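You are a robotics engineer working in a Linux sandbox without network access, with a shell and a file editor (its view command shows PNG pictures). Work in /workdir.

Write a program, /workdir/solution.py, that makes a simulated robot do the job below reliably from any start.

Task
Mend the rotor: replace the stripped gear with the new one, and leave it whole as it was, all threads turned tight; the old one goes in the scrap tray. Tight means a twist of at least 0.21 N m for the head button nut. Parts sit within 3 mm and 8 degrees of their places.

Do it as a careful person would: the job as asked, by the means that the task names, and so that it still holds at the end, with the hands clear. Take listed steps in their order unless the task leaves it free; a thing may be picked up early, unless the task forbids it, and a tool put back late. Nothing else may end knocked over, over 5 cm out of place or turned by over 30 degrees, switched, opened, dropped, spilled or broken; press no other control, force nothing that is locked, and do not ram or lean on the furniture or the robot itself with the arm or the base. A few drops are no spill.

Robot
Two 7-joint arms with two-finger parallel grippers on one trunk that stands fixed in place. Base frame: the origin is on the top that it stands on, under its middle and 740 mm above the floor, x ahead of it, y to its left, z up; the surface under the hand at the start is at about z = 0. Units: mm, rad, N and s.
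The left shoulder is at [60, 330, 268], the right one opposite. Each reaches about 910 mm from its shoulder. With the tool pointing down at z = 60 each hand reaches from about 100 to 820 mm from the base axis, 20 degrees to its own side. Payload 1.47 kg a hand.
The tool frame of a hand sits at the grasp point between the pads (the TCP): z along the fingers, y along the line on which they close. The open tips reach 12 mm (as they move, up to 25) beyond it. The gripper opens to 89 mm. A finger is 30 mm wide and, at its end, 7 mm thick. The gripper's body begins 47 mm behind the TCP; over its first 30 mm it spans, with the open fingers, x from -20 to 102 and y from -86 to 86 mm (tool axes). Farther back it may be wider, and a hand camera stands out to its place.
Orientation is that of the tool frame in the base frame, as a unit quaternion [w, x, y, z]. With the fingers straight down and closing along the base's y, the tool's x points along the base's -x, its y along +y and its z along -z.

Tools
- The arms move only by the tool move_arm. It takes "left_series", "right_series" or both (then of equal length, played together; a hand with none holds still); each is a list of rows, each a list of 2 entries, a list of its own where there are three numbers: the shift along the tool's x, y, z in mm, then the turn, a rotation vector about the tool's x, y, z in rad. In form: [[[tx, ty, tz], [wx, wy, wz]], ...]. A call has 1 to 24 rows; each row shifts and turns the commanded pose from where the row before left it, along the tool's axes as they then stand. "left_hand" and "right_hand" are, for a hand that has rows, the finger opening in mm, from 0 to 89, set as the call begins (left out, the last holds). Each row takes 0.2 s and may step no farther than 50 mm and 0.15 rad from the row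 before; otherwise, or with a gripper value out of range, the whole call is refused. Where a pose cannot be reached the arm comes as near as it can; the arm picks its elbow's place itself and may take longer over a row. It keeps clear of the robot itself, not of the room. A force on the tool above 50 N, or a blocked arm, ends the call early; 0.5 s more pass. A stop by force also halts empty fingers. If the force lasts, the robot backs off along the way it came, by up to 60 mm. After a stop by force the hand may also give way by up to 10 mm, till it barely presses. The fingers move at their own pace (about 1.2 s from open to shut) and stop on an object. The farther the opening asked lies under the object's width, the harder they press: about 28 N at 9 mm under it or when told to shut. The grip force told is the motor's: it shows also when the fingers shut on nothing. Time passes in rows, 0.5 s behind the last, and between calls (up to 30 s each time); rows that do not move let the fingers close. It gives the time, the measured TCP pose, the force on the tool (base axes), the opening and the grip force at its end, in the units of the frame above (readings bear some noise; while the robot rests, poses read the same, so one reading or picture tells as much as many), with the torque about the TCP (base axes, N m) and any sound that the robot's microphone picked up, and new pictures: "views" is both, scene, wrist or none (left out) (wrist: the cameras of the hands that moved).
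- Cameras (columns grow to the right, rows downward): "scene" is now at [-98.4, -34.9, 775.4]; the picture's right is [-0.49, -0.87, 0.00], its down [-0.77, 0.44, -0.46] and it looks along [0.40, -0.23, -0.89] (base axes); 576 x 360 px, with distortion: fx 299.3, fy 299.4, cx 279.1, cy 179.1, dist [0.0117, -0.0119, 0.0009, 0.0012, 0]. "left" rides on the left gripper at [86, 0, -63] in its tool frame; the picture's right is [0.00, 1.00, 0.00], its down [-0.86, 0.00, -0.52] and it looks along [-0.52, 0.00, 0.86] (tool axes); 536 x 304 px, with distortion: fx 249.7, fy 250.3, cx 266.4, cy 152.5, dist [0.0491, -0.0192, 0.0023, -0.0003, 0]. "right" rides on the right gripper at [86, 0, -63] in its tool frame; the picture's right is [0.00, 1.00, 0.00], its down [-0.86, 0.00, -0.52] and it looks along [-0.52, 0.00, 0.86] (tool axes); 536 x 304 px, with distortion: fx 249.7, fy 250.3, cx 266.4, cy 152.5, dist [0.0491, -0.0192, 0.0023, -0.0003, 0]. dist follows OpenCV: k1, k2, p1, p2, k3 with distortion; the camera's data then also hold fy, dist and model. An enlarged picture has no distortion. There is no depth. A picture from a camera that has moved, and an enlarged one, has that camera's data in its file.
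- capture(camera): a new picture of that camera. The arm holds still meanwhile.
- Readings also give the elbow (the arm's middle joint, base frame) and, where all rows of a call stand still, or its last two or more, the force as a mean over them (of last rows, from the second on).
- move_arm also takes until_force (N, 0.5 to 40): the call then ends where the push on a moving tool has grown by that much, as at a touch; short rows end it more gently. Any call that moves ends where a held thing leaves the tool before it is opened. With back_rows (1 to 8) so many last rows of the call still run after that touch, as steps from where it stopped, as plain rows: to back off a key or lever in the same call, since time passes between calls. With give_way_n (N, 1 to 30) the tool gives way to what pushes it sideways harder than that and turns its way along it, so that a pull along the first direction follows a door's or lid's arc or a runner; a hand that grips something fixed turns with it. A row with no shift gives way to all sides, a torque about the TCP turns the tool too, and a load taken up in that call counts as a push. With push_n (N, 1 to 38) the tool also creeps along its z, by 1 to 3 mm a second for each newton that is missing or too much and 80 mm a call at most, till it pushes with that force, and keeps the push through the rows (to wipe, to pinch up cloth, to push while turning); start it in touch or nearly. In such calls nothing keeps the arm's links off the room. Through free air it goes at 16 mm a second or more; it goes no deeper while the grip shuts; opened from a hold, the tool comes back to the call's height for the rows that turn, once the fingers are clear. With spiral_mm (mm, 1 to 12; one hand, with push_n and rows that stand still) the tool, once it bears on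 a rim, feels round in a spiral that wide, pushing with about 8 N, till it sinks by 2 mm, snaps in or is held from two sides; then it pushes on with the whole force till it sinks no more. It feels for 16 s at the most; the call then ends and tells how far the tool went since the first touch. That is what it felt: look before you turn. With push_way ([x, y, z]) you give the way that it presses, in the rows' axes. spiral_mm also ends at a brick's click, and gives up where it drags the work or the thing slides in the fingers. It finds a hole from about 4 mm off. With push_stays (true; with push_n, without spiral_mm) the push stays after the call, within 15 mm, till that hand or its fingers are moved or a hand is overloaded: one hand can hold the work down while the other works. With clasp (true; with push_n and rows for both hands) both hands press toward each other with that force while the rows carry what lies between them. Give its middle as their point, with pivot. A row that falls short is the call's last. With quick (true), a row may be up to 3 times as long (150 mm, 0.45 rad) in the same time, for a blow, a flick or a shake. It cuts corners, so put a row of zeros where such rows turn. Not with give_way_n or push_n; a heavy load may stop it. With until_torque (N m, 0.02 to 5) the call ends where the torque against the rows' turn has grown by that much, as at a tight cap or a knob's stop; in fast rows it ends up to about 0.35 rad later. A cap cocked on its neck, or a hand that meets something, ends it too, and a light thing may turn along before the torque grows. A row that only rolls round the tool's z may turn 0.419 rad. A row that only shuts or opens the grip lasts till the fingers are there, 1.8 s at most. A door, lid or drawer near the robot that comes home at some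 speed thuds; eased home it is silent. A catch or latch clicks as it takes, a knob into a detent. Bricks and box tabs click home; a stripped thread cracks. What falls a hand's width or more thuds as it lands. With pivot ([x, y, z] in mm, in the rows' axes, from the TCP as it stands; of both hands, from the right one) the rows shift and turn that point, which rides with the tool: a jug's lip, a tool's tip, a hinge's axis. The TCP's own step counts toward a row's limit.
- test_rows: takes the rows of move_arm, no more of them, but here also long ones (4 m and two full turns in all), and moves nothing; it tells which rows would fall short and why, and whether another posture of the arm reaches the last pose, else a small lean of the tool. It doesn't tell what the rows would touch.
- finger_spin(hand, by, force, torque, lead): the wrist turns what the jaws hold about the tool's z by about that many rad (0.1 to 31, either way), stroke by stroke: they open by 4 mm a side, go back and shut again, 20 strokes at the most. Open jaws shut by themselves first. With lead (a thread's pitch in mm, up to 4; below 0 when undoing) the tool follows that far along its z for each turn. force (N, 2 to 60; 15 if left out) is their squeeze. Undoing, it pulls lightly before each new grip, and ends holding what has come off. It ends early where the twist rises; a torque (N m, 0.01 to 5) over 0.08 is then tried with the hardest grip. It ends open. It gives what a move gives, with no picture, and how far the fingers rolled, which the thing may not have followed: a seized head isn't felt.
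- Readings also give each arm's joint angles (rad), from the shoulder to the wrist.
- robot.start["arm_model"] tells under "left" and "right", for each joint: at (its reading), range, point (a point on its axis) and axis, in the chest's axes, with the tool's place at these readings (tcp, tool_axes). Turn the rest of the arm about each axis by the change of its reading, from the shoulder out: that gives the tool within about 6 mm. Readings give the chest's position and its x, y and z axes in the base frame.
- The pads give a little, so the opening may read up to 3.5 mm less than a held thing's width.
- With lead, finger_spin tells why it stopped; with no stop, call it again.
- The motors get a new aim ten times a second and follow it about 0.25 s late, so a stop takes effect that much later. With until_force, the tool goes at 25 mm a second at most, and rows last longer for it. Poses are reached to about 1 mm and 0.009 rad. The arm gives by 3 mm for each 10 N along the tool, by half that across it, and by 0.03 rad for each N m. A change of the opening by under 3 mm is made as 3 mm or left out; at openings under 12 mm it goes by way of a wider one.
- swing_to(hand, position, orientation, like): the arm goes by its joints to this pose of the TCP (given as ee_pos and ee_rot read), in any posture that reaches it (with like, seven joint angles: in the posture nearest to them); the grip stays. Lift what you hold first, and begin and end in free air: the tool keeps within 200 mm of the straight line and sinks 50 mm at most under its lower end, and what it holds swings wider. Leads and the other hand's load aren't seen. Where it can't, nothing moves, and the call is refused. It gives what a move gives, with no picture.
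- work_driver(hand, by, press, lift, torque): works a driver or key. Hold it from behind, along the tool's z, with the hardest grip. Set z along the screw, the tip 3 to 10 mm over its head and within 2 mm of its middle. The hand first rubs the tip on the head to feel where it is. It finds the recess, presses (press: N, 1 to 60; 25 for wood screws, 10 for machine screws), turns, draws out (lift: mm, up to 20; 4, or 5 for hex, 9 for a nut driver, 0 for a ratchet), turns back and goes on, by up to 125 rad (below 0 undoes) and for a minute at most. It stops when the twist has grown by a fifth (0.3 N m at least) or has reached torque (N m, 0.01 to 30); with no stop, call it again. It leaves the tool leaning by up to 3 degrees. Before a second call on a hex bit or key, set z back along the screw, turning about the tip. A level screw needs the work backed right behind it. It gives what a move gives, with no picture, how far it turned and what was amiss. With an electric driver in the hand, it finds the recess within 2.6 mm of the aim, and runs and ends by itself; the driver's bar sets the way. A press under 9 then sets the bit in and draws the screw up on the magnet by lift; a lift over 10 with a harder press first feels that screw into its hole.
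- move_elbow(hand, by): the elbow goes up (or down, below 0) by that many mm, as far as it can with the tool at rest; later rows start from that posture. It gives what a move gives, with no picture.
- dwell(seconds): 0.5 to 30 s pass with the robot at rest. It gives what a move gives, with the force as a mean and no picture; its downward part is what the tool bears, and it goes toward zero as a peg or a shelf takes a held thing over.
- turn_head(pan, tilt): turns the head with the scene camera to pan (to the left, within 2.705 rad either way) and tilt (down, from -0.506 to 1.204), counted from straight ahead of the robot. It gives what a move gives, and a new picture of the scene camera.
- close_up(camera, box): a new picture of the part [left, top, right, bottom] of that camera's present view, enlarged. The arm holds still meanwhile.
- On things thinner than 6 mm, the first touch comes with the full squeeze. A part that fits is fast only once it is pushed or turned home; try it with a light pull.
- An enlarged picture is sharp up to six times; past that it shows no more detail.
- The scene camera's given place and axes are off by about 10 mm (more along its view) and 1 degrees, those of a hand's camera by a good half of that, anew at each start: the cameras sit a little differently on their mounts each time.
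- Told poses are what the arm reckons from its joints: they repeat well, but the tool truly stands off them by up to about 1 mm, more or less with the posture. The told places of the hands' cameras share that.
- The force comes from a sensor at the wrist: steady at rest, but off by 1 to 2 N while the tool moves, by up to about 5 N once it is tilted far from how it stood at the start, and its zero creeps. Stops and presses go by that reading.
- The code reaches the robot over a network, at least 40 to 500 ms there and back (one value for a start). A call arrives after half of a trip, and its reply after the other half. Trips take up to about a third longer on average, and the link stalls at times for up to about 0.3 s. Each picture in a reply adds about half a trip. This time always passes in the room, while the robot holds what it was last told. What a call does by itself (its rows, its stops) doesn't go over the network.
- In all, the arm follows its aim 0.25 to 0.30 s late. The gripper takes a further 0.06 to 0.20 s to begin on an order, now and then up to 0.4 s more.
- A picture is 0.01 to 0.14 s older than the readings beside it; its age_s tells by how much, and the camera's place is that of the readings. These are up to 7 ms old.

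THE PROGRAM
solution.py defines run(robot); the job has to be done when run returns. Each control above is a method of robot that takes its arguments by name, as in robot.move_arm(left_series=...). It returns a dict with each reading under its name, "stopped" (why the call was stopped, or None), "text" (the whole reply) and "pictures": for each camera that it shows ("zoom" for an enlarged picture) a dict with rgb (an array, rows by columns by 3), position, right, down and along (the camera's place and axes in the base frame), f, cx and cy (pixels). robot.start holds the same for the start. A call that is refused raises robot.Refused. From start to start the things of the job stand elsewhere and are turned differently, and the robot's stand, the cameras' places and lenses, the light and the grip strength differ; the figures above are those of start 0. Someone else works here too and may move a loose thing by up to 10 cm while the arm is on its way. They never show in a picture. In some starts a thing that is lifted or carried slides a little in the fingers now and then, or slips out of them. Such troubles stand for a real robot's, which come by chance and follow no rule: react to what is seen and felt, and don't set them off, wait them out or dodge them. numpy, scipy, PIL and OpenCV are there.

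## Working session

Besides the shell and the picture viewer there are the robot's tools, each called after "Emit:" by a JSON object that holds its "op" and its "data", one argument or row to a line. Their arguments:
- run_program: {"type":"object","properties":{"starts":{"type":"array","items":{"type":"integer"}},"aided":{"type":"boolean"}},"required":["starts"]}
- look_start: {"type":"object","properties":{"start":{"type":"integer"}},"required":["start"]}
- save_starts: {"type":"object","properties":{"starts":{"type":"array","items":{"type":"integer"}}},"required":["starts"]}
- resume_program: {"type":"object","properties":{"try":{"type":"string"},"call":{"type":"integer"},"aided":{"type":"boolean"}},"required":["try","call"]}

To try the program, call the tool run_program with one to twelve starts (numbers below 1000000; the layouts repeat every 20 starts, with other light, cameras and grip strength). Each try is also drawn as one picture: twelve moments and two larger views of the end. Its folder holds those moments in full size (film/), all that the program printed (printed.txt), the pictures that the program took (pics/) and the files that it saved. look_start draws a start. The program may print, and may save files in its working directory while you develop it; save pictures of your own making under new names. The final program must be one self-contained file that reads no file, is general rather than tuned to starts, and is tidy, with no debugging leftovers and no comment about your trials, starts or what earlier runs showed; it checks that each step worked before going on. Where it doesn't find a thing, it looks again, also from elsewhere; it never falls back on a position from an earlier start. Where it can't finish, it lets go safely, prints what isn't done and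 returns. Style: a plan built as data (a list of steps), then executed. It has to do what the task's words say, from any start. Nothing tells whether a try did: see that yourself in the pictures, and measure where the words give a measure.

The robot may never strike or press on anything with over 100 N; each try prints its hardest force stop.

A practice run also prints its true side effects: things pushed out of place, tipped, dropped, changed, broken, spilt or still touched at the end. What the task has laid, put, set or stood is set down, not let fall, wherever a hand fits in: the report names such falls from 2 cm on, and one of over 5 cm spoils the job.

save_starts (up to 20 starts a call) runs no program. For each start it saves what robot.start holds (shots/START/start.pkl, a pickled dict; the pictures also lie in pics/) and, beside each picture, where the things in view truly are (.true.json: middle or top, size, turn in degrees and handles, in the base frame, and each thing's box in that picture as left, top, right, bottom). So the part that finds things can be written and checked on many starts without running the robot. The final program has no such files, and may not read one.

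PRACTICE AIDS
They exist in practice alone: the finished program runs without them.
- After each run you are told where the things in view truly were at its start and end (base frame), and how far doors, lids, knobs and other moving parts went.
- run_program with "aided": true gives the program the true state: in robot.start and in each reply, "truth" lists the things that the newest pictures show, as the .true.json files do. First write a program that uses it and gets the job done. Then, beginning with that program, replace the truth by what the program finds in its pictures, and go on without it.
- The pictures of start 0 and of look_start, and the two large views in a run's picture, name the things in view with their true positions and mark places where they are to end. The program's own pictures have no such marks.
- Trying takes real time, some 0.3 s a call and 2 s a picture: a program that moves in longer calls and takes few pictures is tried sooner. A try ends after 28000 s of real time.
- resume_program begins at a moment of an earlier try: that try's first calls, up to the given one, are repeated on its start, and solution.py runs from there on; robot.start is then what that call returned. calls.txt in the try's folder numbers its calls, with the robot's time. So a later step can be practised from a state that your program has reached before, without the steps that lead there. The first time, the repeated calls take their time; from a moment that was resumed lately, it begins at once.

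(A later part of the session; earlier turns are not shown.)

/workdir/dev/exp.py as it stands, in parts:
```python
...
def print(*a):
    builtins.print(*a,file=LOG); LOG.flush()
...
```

Emit:
{"op": "run_program", "data": {
  "starts": [212,213,214,215,216,217,218,219],
  "aided": false
}}

```text
start 212: the program ran to its end; ended at 940 s after 443 calls; force stops 0; side effects: none; picture: runs/060_start212/film.png
truly, at the start (base frame, mm): mast stand middle [293.0, -144.0, 88.0], turned -91.0 degrees; tail drive gear middle [293.0, -144.0, 39.0], turned -91.0 degrees; new gear middle [142.0, -69.0, 19.0], turned -117.0 degrees; bearing bridge middle [305.0, -144.0, 96.0], turned -91.0 degrees; swashplate middle [305.0, -144.0, 105.0], turned -91.0 degrees; swash driver middle [293.0, -144.0, 124.0], turned -91.0 degrees; rotor hub middle [293.0, -144.0, 145.0], turned -91.0 degrees; head button nut middle [293.0, -144.0, 163.0], turned -91.0 degrees; stripped gear middle [293.0, -144.0, 54.0], turned -91.0 degrees; rotor leaflet middle [549.0, -136.0, 133.0], turned -91.0 degrees; grey kit board middle [290.0, -140.0, 11.0], turned -90.0 degrees; scrap tray middle [320.0, -400.0, 22.0], turned -90.0 degrees
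truly, at the end (base frame, mm): mast stand middle [292.0, -144.0, 88.0], turned -91.0 degrees; tail drive gear middle [293.0, -144.0, 39.0], turned -91.0 degrees; new gear middle [293.0, -144.0, 54.0], turned -151.0 degrees; bearing bridge middle [305.0, -144.0, 96.0], turned -91.0 degrees; swashplate middle [305.0, -144.0, 105.0], turned -90.0 degrees; swash driver middle [293.0, -144.0, 124.0], turned -91.0 degrees; rotor hub middle [293.0, -144.0, 145.0], turned -91.0 degrees; head button nut middle [292.0, -144.0, 163.0], turned 6.0 degrees; stripped gear middle [320.0, -399.0, 24.0], turned -135.0 degrees; scrap top [320.0, -400.0, 13.0], turned -90.0 degrees; scrap tray middle [320.0, -400.0, 22.0], turned -90.0 degrees; rotor leaflet middle [549.0, -136.0, 133.0], turned -91.0 degrees; grey kit board middle [290.0, -140.0, 11.0], turned -90.0 degrees
The nut is tight at 0.30 N m.
The rotor is mended.

start 213: the program ran to its end; ended at 848 s after 440 calls; force stops 0; side effects: none; picture: runs/060_start213/film.png
truly, at the start (base frame, mm): mast stand middle [280.0, -182.0, 88.0], turned -111.0 degrees; tail drive gear middle [280.0, -182.0, 39.0], turned -111.0 degrees; new gear middle [139.0, 4.0, 18.0], turned 4.0 degrees; bearing bridge middle [292.0, -187.0, 96.0], turned -111.0 degrees; swashplate middle [291.0, -187.0, 105.0], turned -111.0 degrees; swash driver middle [280.0, -182.0, 124.0], turned -111.0 degrees; rotor hub middle [280.0, -182.0, 145.0], turned -111.0 degrees; head button nut middle [280.0, -182.0, 163.0], turned -111.0 degrees; stripped gear middle [280.0, -182.0, 54.0], turned -111.0 degrees; scrap top [320.0, -400.0, 13.0], turned -90.0 degrees; rotor leaflet middle [555.0, -164.0, 133.0], turned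 -88.0 degrees; scrap tray middle [320.0, -400.0, 22.0], turned -90.0 degrees; grey kit board middle [290.0, -140.0, 11.0], turned -90.0 degrees
truly, at the end (base frame, mm): mast stand middle [280.0, -183.0, 88.0], turned -111.0 degrees; tail drive gear middle [280.0, -182.0, 39.0], turned -111.0 degrees; new gear middle [280.0, -183.0, 54.0], turned -50.0 degrees; bearing bridge middle [292.0, -187.0, 96.0], turned -111.0 degrees; swashplate middle [292.0, -186.0, 105.0], turned -110.0 degrees; swash driver middle [280.0, -183.0, 124.0], turned -111.0 degrees; rotor hub middle [281.0, -182.0, 145.0], turned -111.0 degrees; head button nut middle [280.0, -183.0, 163.0], turned -11.0 degrees; stripped gear middle [320.0, -400.0, 24.0], turned -135.0 degrees; scrap top [320.0, -400.0, 13.0], turned -90.0 degrees; scrap tray middle [320.0, -400.0, 22.0], turned -90.0 degrees; rotor leaflet middle [555.0, -164.0, 133.0], turned -88.0 degrees; grey kit board middle [290.0, -140.0, 11.0], turned -90.0 degrees
The nut is tight at 0.32 N m.
The rotor is mended.

start 214: the program ran to its end; ended at 866 s after 439 calls; force stops 0; side effects: none; picture: runs/060_start214/film.png
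truly, at the start (base frame, mm): mast stand middle [293.0, -175.0, 88.0], turned -125.0 degrees; tail drive gear middle [293.0, -175.0, 39.0], turned -125.0 degrees; new gear middle [162.0, 47.0, 20.0], turned -120.0 degrees; bearing bridge middle [303.0, -183.0, 96.0], turned -125.0 degrees; swashplate middle [303.0, -182.0, 105.0], turned -125.0 degrees; swash driver middle [293.0, -175.0, 124.0], turned -125.0 degrees; rotor hub middle [293.0, -175.0, 145.0], turned -125.0 degrees; head button nut middle [293.0, -175.0, 163.0], turned -125.0 degrees; stripped gear middle [293.0, -175.0, 54.0], turned -125.0 degrees; scrap top [316.0, -391.0, 13.0], turned -90.0 degrees; scrap tray middle [316.0, -391.0, 22.0], turned -90.0 degrees; rotor leaflet middle [556.0, -161.0, 133.0], turned -90.0 degrees; grey kit board middle [285.0, -131.0, 11.0], turned -90.0 degrees
truly, at the end (base frame, mm): mast stand middle [293.0, -175.0, 88.0], turned -125.0 degrees; tail drive gear middle [293.0, -175.0, 39.0], turned -125.0 degrees; new gear middle [293.0, -175.0, 54.0], turned 174.0 degrees; bearing bridge middle [303.0, -182.0, 96.0], turned -126.0 degrees; swashplate middle [303.0, -182.0, 105.0], turned -127.0 degrees; swash driver middle [294.0, -175.0, 124.0], turned -125.0 degrees; rotor hub middle [294.0, -175.0, 145.0], turned -125.0 degrees; head button nut middle [293.0, -175.0, 163.0], turned -26.0 degrees; stripped gear middle [316.0, -390.0, 24.0], turned -135.0 degrees; scrap top [316.0, -391.0, 13.0], turned -90.0 degrees; scrap tray middle [316.0, -391.0, 22.0], turned -90.0 degrees; rotor leaflet middle [556.0, -161.0, 133.0], turned -90.0 degrees; grey kit board middle [285.0, -131.0, 11.0], turned -90.0 degrees
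The nut is tight at 0.32 N m.
The rotor is mended.

start 215: the program ran to its end; ended at 1022 s after 442 calls; force stops 0; side effects: none; picture: runs/060_start215/film.png
truly, at the start (base frame, mm): mast stand middle [265.0, -186.0, 88.0], turned -79.0 degrees; tail drive gear middle [265.0, -186.0, 39.0], turned -79.0 degrees; new gear middle [155.0, 25.0, 20.0], turned -13.0 degrees; bearing bridge middle [278.0, -183.0, 96.0], turned -79.0 degrees; swashplate middle [277.0, -183.0, 105.0], turned -79.0 degrees; swash driver middle [265.0, -186.0, 124.0], turned -79.0 degrees; rotor hub middle [265.0, -186.0, 145.0], turned -79.0 degrees; head button nut middle [265.0, -186.0, 163.0], turned -79.0 degrees; stripped gear middle [265.0, -186.0, 54.0], turned -79.0 degrees; scrap top [320.0, -400.0, 13.0], turned -90.0 degrees; scrap tray middle [320.0, -400.0, 22.0], turned -90.0 degrees; rotor leaflet middle [556.0, -108.0, 133.0], turned -91.0 degrees; grey kit board middle [290.0, -140.0, 11.0], turned -90.0 degrees
truly, at the end (base frame, mm): mast stand middle [265.0, -185.0, 88.0], turned -79.0 degrees; tail drive gear middle [265.0, -185.0, 39.0], turned -79.0 degrees; new gear middle [266.0, -186.0, 54.0], turned -18.0 degrees; bearing bridge middle [278.0, -183.0, 96.0], turned -79.0 degrees; swashplate middle [277.0, -183.0, 105.0], turned -78.0 degrees; swash driver middle [265.0, -186.0, 124.0], turned -79.0 degrees; rotor hub middle [266.0, -185.0, 145.0], turned -78.0 degrees; head button nut middle [265.0, -185.0, 163.0], turned 27.0 degrees; stripped gear middle [321.0, -399.0, 24.0], turned -135.0 degrees; scrap top [320.0, -400.0, 13.0], turned -90.0 degrees; scrap tray middle [320.0, -400.0, 22.0], turned -90.0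 degrees; grey kit board middle [290.0, -140.0, 11.0], turned -90.0 degrees; rotor leaflet middle [556.0, -108.0, 133.0], turned -91.0 degrees
The nut is tight at 0.31 N m.
The rotor is mended.

start 216: the program ran to its end; ended at 931 s after 471 calls; force stops 0; side effects: none; picture: runs/060_start216/film.png
truly, at the start (base frame, mm): mast stand middle [265.0, -180.0, 88.0], turned -116.0 degrees; tail drive gear middle [265.0, -180.0, 39.0], turned -116.0 degrees; new gear middle [158.0, 93.0, 20.0], turned 73.0 degrees; bearing bridge middle [276.0, -186.0, 96.0], turned -116.0 degrees; swashplate middle [275.0, -186.0, 105.0], turned -116.0 degrees; swash driver middle [265.0, -180.0, 124.0], turned -116.0 degrees; rotor hub middle [265.0, -180.0, 145.0], turned -116.0 degrees; head button nut middle [265.0, -180.0, 163.0], turned -116.0 degrees; stripped gear middle [265.0, -180.0, 54.0], turned -116.0 degrees; scrap top [320.0, -400.0, 13.0], turned -90.0 degrees; scrap tray middle [320.0, -400.0, 22.0], turned -90.0 degrees; rotor leaflet middle [554.0, -208.0, 133.0], turned -90.0 degrees; grey kit board middle [290.0, -140.0, 11.0], turned -90.0 degrees
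truly, at the end (base frame, mm): mast stand middle [264.0, -180.0, 88.0], turned -116.0 degrees; tail drive gear middle [264.0, -180.0, 39.0], turned -116.0 degrees; new gear middle [264.0, -181.0, 54.0], turned 4.0 degrees; bearing bridge middle [275.0, -186.0, 96.0], turned -116.0 degrees; swashplate middle [275.0, -185.0, 105.0], turned -115.0 degrees; swash driver middle [264.0, -180.0, 124.0], turned -115.0 degrees; rotor hub middle [264.0, -180.0, 145.0], turned -116.0 degrees; head button nut middle [264.0, -180.0, 163.0], turned -15.0 degrees; stripped gear middle [320.0, -400.0, 24.0], turned -135.0 degrees; scrap top [320.0, -400.0, 13.0], turned -90.0 degrees; scrap tray middle [320.0, -400.0, 22.0], turned -90.0 degrees; rotor leaflet middle [554.0, -208.0, 133.0], turned -90.0 degrees; grey kit board middle [290.0, -140.0, 11.0], turned -90.0 degrees
set_aside hub: the hub has slipped from the fingers
The nut is tight at 0.32 N m.
The rotor is mended.

start 217: the program ran to its end; ended at 878 s after 438 calls; force stops 0; side effects: none; picture: runs/060_start217/film.png
truly, at the start (base frame, mm): mast stand middle [247.0, -186.0, 88.0], turned -108.0 degrees; tail drive gear middle [247.0, -186.0, 39.0], turned -107.0 degrees; new gear middle [173.0, 76.0, 20.0], turned -121.0 degrees; bearing bridge middle [259.0, -189.0, 96.0], turned -107.0 degrees; swashplate middle [259.0, -189.0, 105.0], turned -107.0 degrees; swash driver middle [247.0, -186.0, 124.0], turned -107.0 degrees; rotor hub middle [247.0, -186.0, 145.0], turned -107.0 degrees; head button nut middle [247.0, -186.0, 163.0], turned -108.0 degrees; stripped gear middle [247.0, -186.0, 54.0], turned -107.0 degrees; scrap top [311.0, -389.0, 13.0], turned -89.0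 degrees; scrap tray middle [311.0, -389.0, 22.0], turned -89.0 degrees; rotor leaflet middle [548.0, -217.0, 133.0], turned -91.0 degrees; grey kit board middle [276.0, -129.0, 11.0], turned -89.0 degrees
truly, at the end (base frame, mm): mast stand middle [247.0, -186.0, 88.0], turned -107.0 degrees; tail drive gear middle [247.0, -186.0, 39.0], turned -107.0 degrees; new gear middle [247.0, -186.0, 54.0], turned -168.0 degrees; bearing bridge middle [259.0, -189.0, 96.0], turned -107.0 degrees; swashplate middle [259.0, -189.0, 105.0], turned -107.0 degrees; swash driver middle [247.0, -185.0, 124.0], turned -107.0 degrees; rotor hub middle [247.0, -185.0, 145.0], turned -108.0 degrees; head button nut middle [247.0, -186.0, 163.0], turned -11.0 degrees; stripped gear middle [311.0, -389.0, 24.0], turned -134.0 degrees; scrap top [311.0, -389.0, 13.0], turned -89.0 degrees; scrap tray middle [311.0, -389.0, 22.0], turned -89.0 degrees; rotor leaflet middle [548.0, -217.0, 133.0], turned -91.0 degrees; grey kit board middle [276.0, -129.0, 11.0], turned -89.0 degrees
The nut is tight at 0.31 N m.
The rotor is mended.

start 218: the program ran to its end; ended at 874 s after 457 calls; force stops 0; side effects: none; picture: runs/060_start218/film.png
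truly, at the start (base frame, mm): mast stand middle [308.0, -146.0, 88.0], turned -79.0 degrees; tail drive gear middle [308.0, -146.0, 39.0], turned -79.0 degrees; new gear middle [274.0, 154.0, 20.0], turned -19.0 degrees; bearing bridge middle [320.0, -143.0, 96.0], turned -79.0 degrees; swashplate middle [320.0, -143.0, 105.0], turned -79.0 degrees; swash driver middle [308.0, -146.0, 124.0], turned -79.0 degrees; rotor hub middle [308.0, -146.0, 145.0], turned -79.0 degrees; head button nut middle [308.0, -146.0, 163.0], turned -79.0 degrees; stripped gear middle [308.0, -146.0, 54.0], turned -79.0 degrees; scrap top [320.0, -350.0, 13.0], turned -90.0 degrees; scrap tray middle [320.0, -350.0, 22.0], turned -90.0 degrees; rotor leaflet middle [558.0, -45.0, 133.0], turned -93.0 degrees; grey kit board middle [290.0, -90.0, 11.0], turned -90.0 degrees
truly, at the end (base frame, mm): mast stand middle [308.0, -146.0, 88.0], turned -79.0 degrees; tail drive gear middle [308.0, -146.0, 39.0], turned -79.0 degrees; new gear middle [308.0, -146.0, 54.0], turned -79.0 degrees; bearing bridge middle [321.0, -143.0, 96.0], turned -78.0 degrees; swashplate middle [320.0, -143.0, 105.0], turned -78.0 degrees; swash driver middle [308.0, -146.0, 124.0], turned -79.0 degrees; rotor hub middle [308.0, -146.0, 145.0], turned -79.0 degrees; head button nut middle [308.0, -146.0, 163.0], turned 28.0 degrees; stripped gear middle [320.0, -350.0, 24.0], turned -135.0 degrees; scrap top [320.0, -350.0, 13.0], turned -90.0 degrees; scrap tray middle [320.0, -350.0, 22.0], turned -90.0 degrees; grey kit board middle [290.0, -90.0, 11.0], turned -90.0 degrees; rotor leaflet middle [558.0, -45.0, 133.0], turned -93.0 degrees; field tray middle [95.0, 580.0, 15.0], turned 0.0 degrees
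The nut is tight at 0.27 N m.
The rotor is mended.

start 219: the program ran to its end; ended at 918 s after 480 calls; force stops 0; side effects: none; picture: runs/060_start219/film.png
truly, at the start (base frame, mm): mast stand middle [311.0, -185.0, 88.0], turned -64.0 degrees; tail drive gear middle [311.0, -185.0, 39.0], turned -64.0 degrees; new gear middle [147.0, 20.0, 20.0], turned -4.0 degrees; bearing bridge middle [322.0, -180.0, 96.0], turned -64.0 degrees; swashplate middle [322.0, -180.0, 105.0], turned -64.0 degrees; swash driver middle [311.0, -185.0, 124.0], turned -64.0 degrees; rotor hub middle [311.0, -185.0, 145.0], turned -64.0 degrees; head button nut middle [311.0, -185.0, 163.0], turned -64.0 degrees; stripped gear middle [311.0, -185.0, 54.0], turned -64.0 degrees; scrap top [312.0, -428.0, 13.0], turned -90.0 degrees; rotor leaflet middle [546.0, -146.0, 133.0], turned -89.0 degrees; scrap tray middle [312.0, -428.0, 22.0], turned -90.0 degrees; grey kit board middle [282.0, -168.0, 11.0], turned -90.0 degrees
truly, at the end (base frame, mm): mast stand middle [311.0, -186.0, 88.0], turned -64.0 degrees; tail drive gear middle [312.0, -186.0, 39.0], turned -64.0 degrees; new gear middle [311.0, -186.0, 54.0], turned -4.0 degrees; bearing bridge middle [323.0, -180.0, 96.0], turned -65.0 degrees; swashplate middle [323.0, -181.0, 105.0], turned -65.0 degrees; swash driver middle [311.0, -186.0, 124.0], turned -66.0 degrees; rotor hub middle [312.0, -186.0, 145.0], turned -65.0 degrees; head button nut middle [311.0, -186.0, 163.0], turned 32.0 degrees; stripped gear middle [313.0, -428.0, 24.0], turned -135.0 degrees; scrap top [313.0, -428.0, 13.0], turned -90.0 degrees; scrap tray middle [313.0, -428.0, 22.0], turned -90.0 degrees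; rotor leaflet middle [546.0, -146.0, 133.0], turned -89.0 degrees; grey kit board middle [283.0, -168.0, 11.0], turned -90.0 degrees
The nut is tight at 0.30 N m.
The rotor is mended.
```

View /workdir/runs/060_start216/film.png

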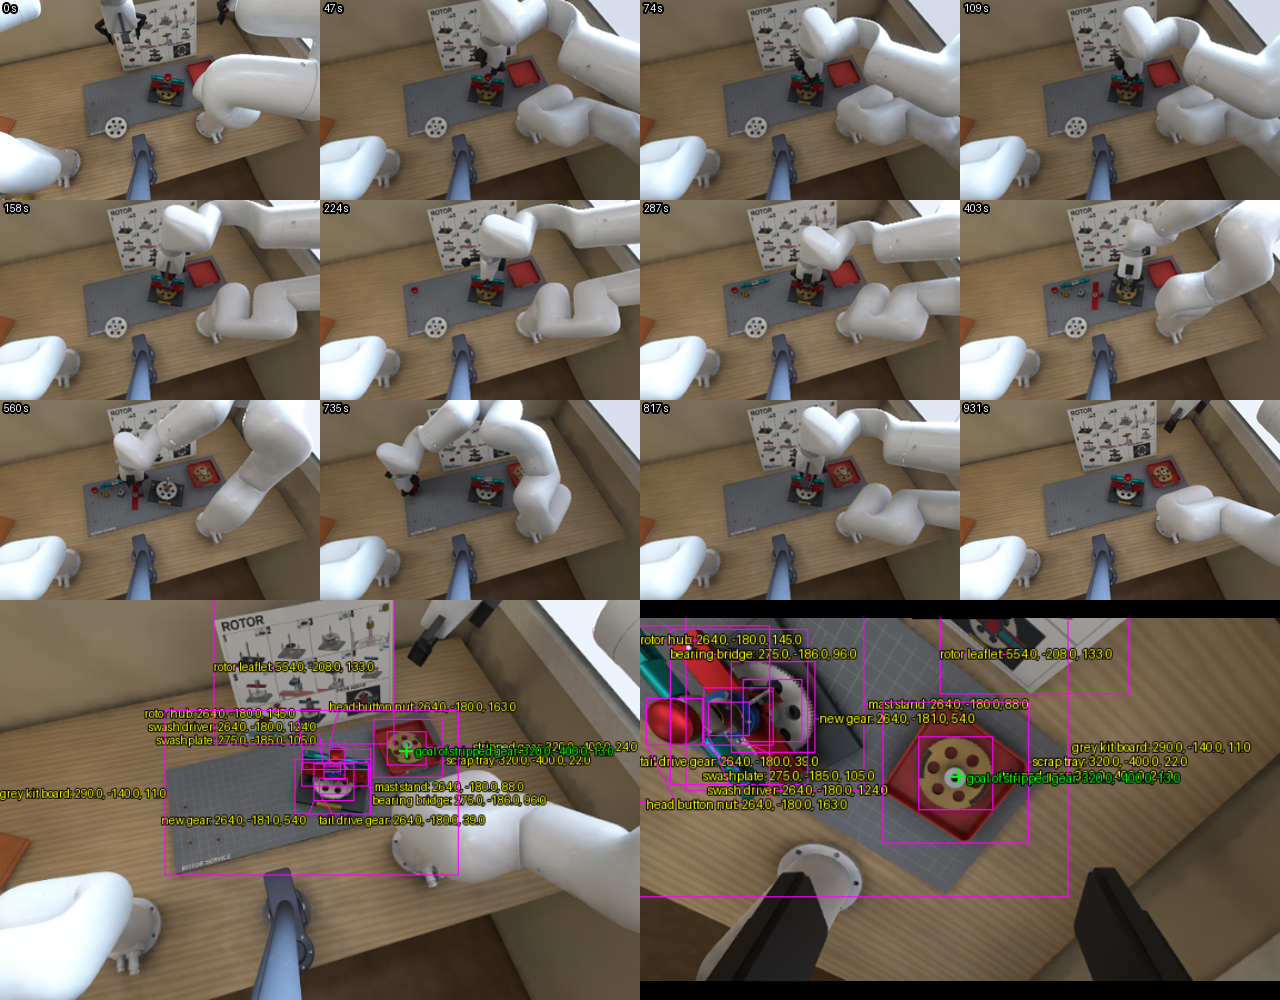

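```bash
cd /workdir; for s in 212 213 214 215 216 217 218 219; do echo "== $s"; cat runs/060_start$s/printed.txt; done; ls runs/060_start216 runs/060_start216/film; grep -n -i -E "thud|left the|slip|leaves" runs/060_start21*/calls.txt | cut -c1-260 | head -20; md5sum solution.py
```

```text
== 212
The nut is tight at 0.30 N m.
The rotor is mended.
== 213
The nut is tight at 0.32 N m.
The rotor is mended.
== 214
The nut is tight at 0.32 N m.
The rotor is mended.
== 215
The nut is tight at 0.31 N m.
The rotor is mended.
== 216
set_aside hub: the hub has slipped from the fingers
The nut is tight at 0.32 N m.
The rotor is mended.
== 217
The nut is tight at 0.31 N m.
The rotor is mended.
== 218
The nut is tight at 0.27 N m.
The rotor is mended.
== 219
The nut is tight at 0.30 N m.
The rotor is mended.
runs/060_start216:
calls.txt
film
film.png
pics
printed.txt
solution.py

runs/060_start216/film:
00_0s.png
01_47s.png
02_74s.png
03_109s.png
04_158s.png
05_224s.png
06_287s.png
07_403s.png
08_560s.png
09_735s.png
10_817s.png
11_931s.png
44a0c525c6e624f43b5d339df7aaa325  solution.py
```

```bash
cd /workdir; head -5 runs/060_start216/calls.txt | cut -c1-220; echo ...; awk '{print}' runs/060_start216/calls.txt | sed -n 60,125p | cut -c1-200
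```

```text
1 1.3 s move_arm
2 5.5 s move_arm
3 7.2 s move_arm
4 8.3 s move_arm
5 11.5 s swing_to
...
60 131.8 s move_arm
61 134.5 s move_arm
62 135.6 s move_arm
63 137.0 s move_arm
64 139.8 s move_arm
65 140.7 s move_arm
66 143.6 s move_arm
67 146.3 s move_arm
68 147.4 s move_arm
69 148.5 s move_arm
70 151.2 s move_arm
71 152.2 s move_arm
72 154.9 s move_arm
73 157.7 s move_arm
74 158.7 s move_arm
75 161.0 s test_rows
76 162.1 s move_elbow
77 167.9 s move_arm
78 168.8 s move_arm
79 169.7 s move_arm
80 169.9 s close_up
81 173.6 s move_arm
82 174.9 s move_arm
83 176.1 s move_arm
84 177.0 s move_arm
85 177.2 s close_up
86 178.9 s move_arm
87 182.2 s move_arm
88 182.5 s close_up
89 187.4 s move_arm
90 190.3 s move_arm
91 192.8 s move_arm
92 194.3 s move_arm
93 195.8 s move_arm
94 196.9 s move_arm
95 197.9 s move_elbow
96 201.1 s move_arm
97 201.3 s close_up
98 205.2 s move_arm
99 205.4 s close_up
100 207.6 s move_elbow
101 211.1 s move_arm
102 211.2 s close_up
103 211.6 s close_up
104 213.9 s move_elbow
105 217.1 s move_arm
106 217.3 s close_up
107 221.3 s move_arm
108 224.3 s move_arm
109 226.6 s move_arm
110 229.3 s test_rows
111 230.6 s move_elbow
112 235.7 s move_arm
113 235.9 s close_up
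114 239.9 s move_arm
115 241.2 s move_arm
116 242.4 s move_arm
117 243.3 s move_arm
118 243.5 s close_up
119 245.2 s move_arm
120 246.2 s move_arm
121 248.1 s move_arm
122 249.1 s move_arm
123 249.3 s close_up
124 254.2 s move_arm
125 257.1 s move_arm
```

```bash
cd /workdir; for s in 200 201 202 203 204 205 206 207 208 209 210 211; do echo "== $s $(wc -l < runs/059_start$s/calls.txt)"; cat runs/059_start$s/printed.txt; done; python3 - <<'E'
from PIL import Image
import glob
ims=[]
for s in range(212,220):
    f=sorted(glob.glob(f'/workdir/runs/060_start{s}/film/11_*.png'))[0]
    ims.append(Image.open(f).convert('RGB'))
w,h=ims[0].size
print(w,h)
W=Image.new('RGB',(w*3,h*3))
for i,im in enumerate(ims): W.paste(im,((i%3)*w,(i//3)*h))
W.save('/workdir/ends_060.png')
E
```

```text
== 200 479
mount driver: the driver is no longer where it was
The nut is tight at 0.36 N m.
The rotor is mended.
== 201 435
The nut is tight at 0.31 N m.
The rotor is mended.
== 202 493
mount collar: the collar is no longer where it was
The nut is tight at 0.33 N m.
The rotor is mended.
== 203 460
The nut is tight at 0.32 N m.
The rotor is mended.
== 204 486
set_aside nut: stopped in row 14 (right hand): the held thing left the tool; the commanded pose is now the measured one
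The nut is tight at 0.30 N m.
The rotor is mended.
== 205 448
The nut is tight at 0.30 N m.
The rotor is mended.
== 206 451
The nut is tight at 0.30 N m.
The rotor is mended.
== 207 475
mount driver: the driver is no longer where it was
The nut is tight at 0.34 N m.
The rotor is mended.
== 208 444
The nut is tight at 0.31 N m.
The rotor is mended.
== 209 443
The nut is tight at 0.30 N m.
The rotor is mended.
== 210 431
The nut is tight at 0.32 N m.
The rotor is mended.
== 211 443
The nut is tight at 0.35 N m.
The rotor is mended.
640 400
```

View /workdir/ends_060.png

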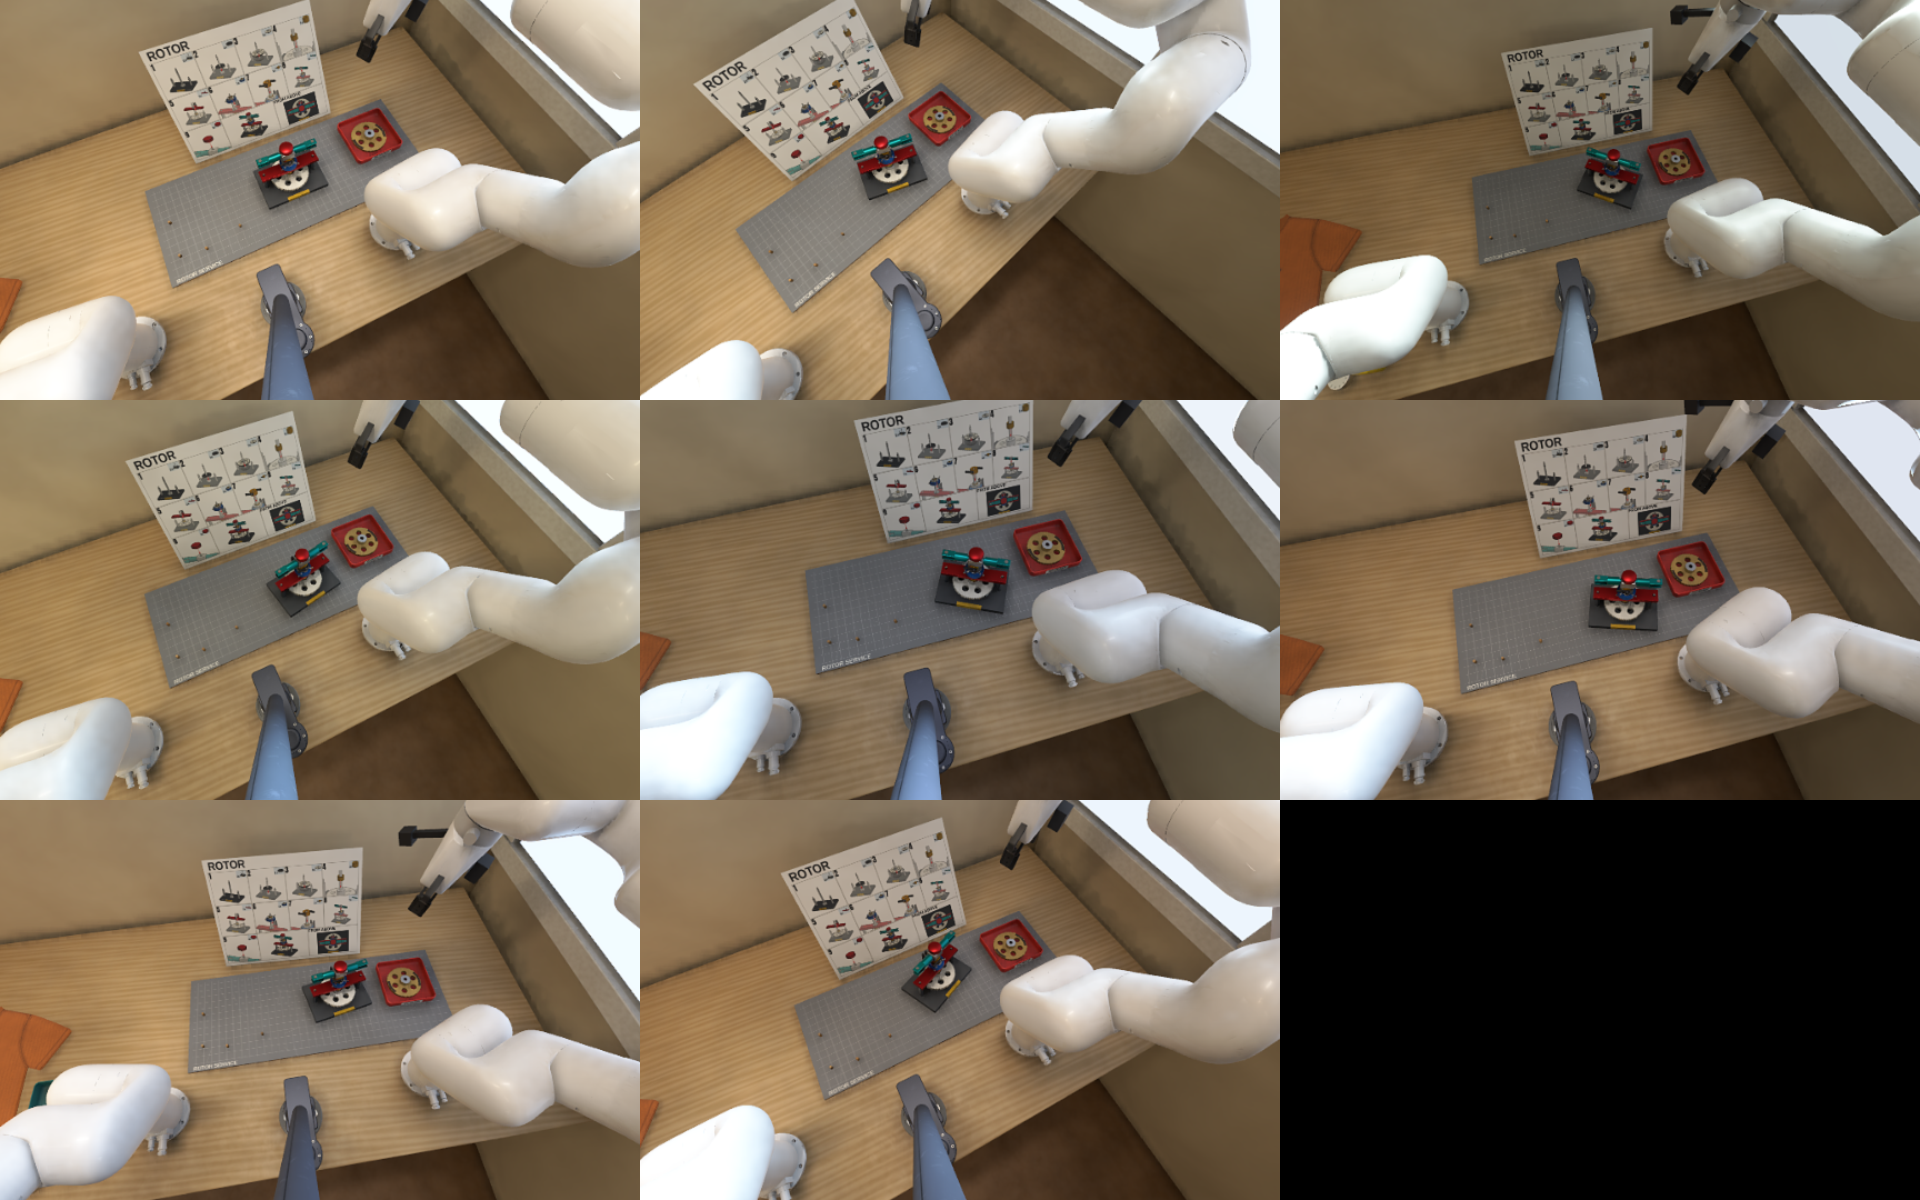

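```bash
cd /workdir; ls runs/060_start216/pics | grep png | sed -n 1,60p | tr '\n' ' '; echo; grep -n "has slipped from the fingers" -B22 -A6 solution.py | sed -n 1,120p
```

```text
000_left.png 000_right.png 000_scene.png 009_zoom.png 010_zoom.png 013_zoom.png 016_zoom.png 019_zoom.png 022_zoom.png 028_zoom.png 103_zoom.png 109_zoom.png 112_zoom.png 123_zoom.png 125_zoom.png 129_zoom.png 130_zoom.png 133_zoom.png 141_zoom.png 147_zoom.png 152_zoom.png 162_zoom.png 166_zoom.png 170_zoom.png 177_zoom.png 182_zoom.png 186_zoom.png 194_zoom.png 199_zoom.png 202_zoom.png 210_zoom.png 214_zoom.png 221_zoom.png 224_zoom.png 227_zoom.png 234_zoom.png 238_zoom.png 242_zoom.png 245_zoom.png 248_zoom.png 251_zoom.png 256_zoom.png 259_zoom.png 264_zoom.png 266_zoom.png 272_zoom.png 273_zoom.png 276_zoom.png 281_zoom.png 285_zoom.png 287_zoom.png 291_zoom.png 293_zoom.png 297_zoom.png 298_zoom.png 305_zoom.png 307_zoom.png 310_zoom.png 315_zoom.png 317_zoom.png 
1242-            stretch = np.linalg.norm((spots + carry(way @ tool, (0, 0, -250)))[:, :2] - self.arm.shoulder, axis=1)
1243-            merit = (np.minimum(space, 26 if name in TIPS else 18) + 0.01 * spots @ (1, 0.6, 0) - crowding
1244-                     - 0.06 * (np.abs(stretch - 425) - 165).clip(0))
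1245-            for index in np.argsort(-merit)[:60]:
1246-                pose = frame(spots[index]) @ way
1247-                wrist = max(abs(self.arm.wrist(pose @ use)) for use, _ in uses)
1248-                strain = max(self.arm.strain(raised(pose @ use, 55)) for use, _ in uses)
1249-                awkward = 0.2 * wrist + 6 * (wrist > 1.4) + 60 * (wrist > 1.8 or strain > 1) + 0.3 * strain
1250-                if space[index] > 5 and wrist < 2.3:
1251-                    options.append((merit[index] - awkward, pose))
1252-        tried = [goal @ self.hold for goal in self.failed]
1253-        for _, pose in sorted(options, key=lambda option: -option[0]):
1254-            if len(tried) < 20 and all(distance(pose, other) > 40 or abs(yaw_between(pose, other)) > 0.4
1255-                                       for other in tried):
1256-                if self.reaches(pose @ tool):
1257-                    self.failed.append(pose @ tool)
1258-                    return pose
1259-                tried.append(pose)
1260-        raise Trouble(f"there is no room for the {name}")
1261-
1262-    def check_grip(self):
1263-        if not self.arm.squeezing:
1264:            raise Trouble(f"the {self.held} has slipped from the fingers")
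1265-
1266-    def check_hold(self):
1267-        """See whether the part has slid or turned in the fingers, and allow for it; false if it is not made out."""
1268-        self.check_grip()
1269-        name, believed = self.held, self.carried()
1270-        picture = self.eye.take_shape(SHAPES[name], believed, 8)
```

```bash
cd /workdir; python3 - <<'E'
from PIL import Image, ImageDraw
names=['130','133','141','147','152','162','166','170']
W=Image.new('RGB',(4*450,2*400))
for i,n in enumerate(names):
    im=Image.open(f'runs/060_start216/pics/{n}_zoom.png').convert('RGB'); im.thumbnail((450,400))
    ImageDraw.Draw(im).text((4,4),n,fill=(255,255,0))
    W.paste(im,((i%4)*450,(i//4)*400))
W.save('slip_216.png')
E
```

```text
(no output)
```

View /workdir/slip_216.png

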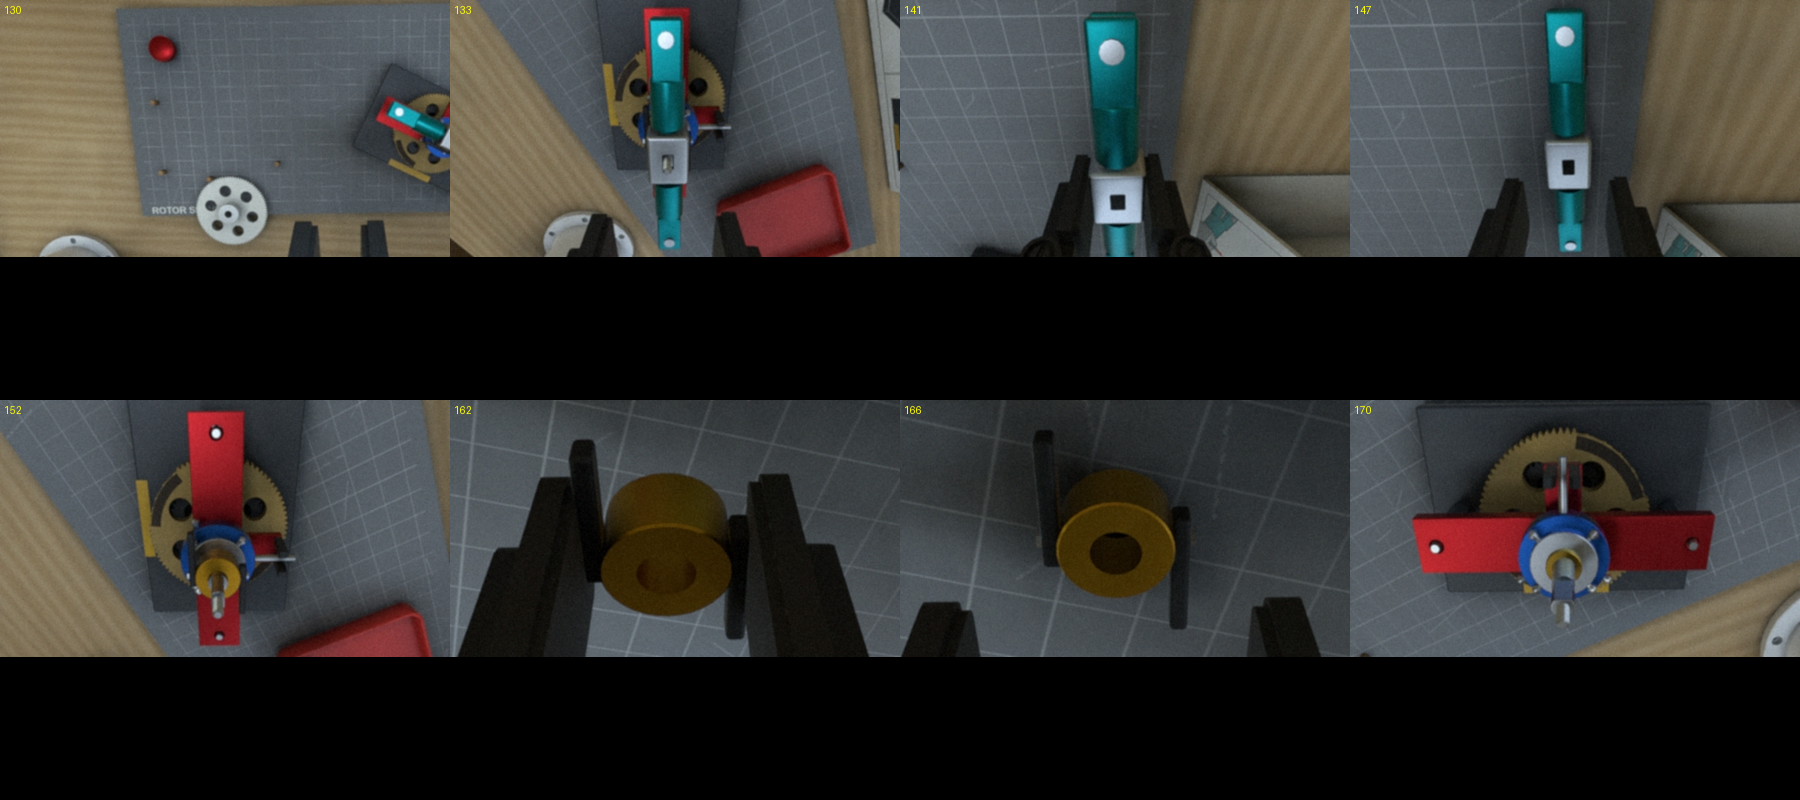

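```bash
cd /workdir; python3 - <<'E'
from PIL import Image, ImageDraw
names=['103','109','112','123','125','129']
W=Image.new('RGB',(3*536,2*304))
for i,n in enumerate(names):
    im=Image.open(f'runs/060_start216/pics/{n}_zoom.png').convert('RGB'); im.thumbnail((536,304))
    ImageDraw.Draw(im).text((4,4),n,fill=(255,255,0))
    W.paste(im,((i%3)*536,(i//3)*304))
W.save('slip_216b.png')
E
```

```text
(no output)
```

View /workdir/slip_216b.png

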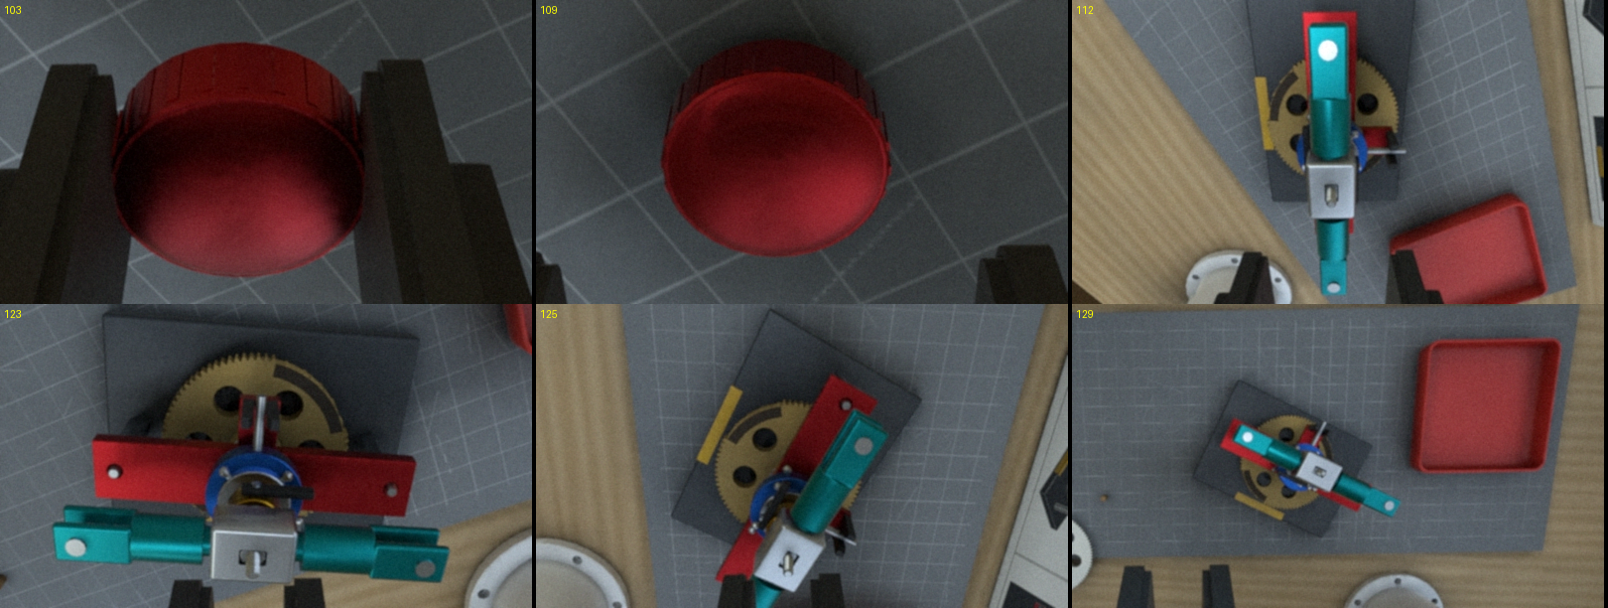

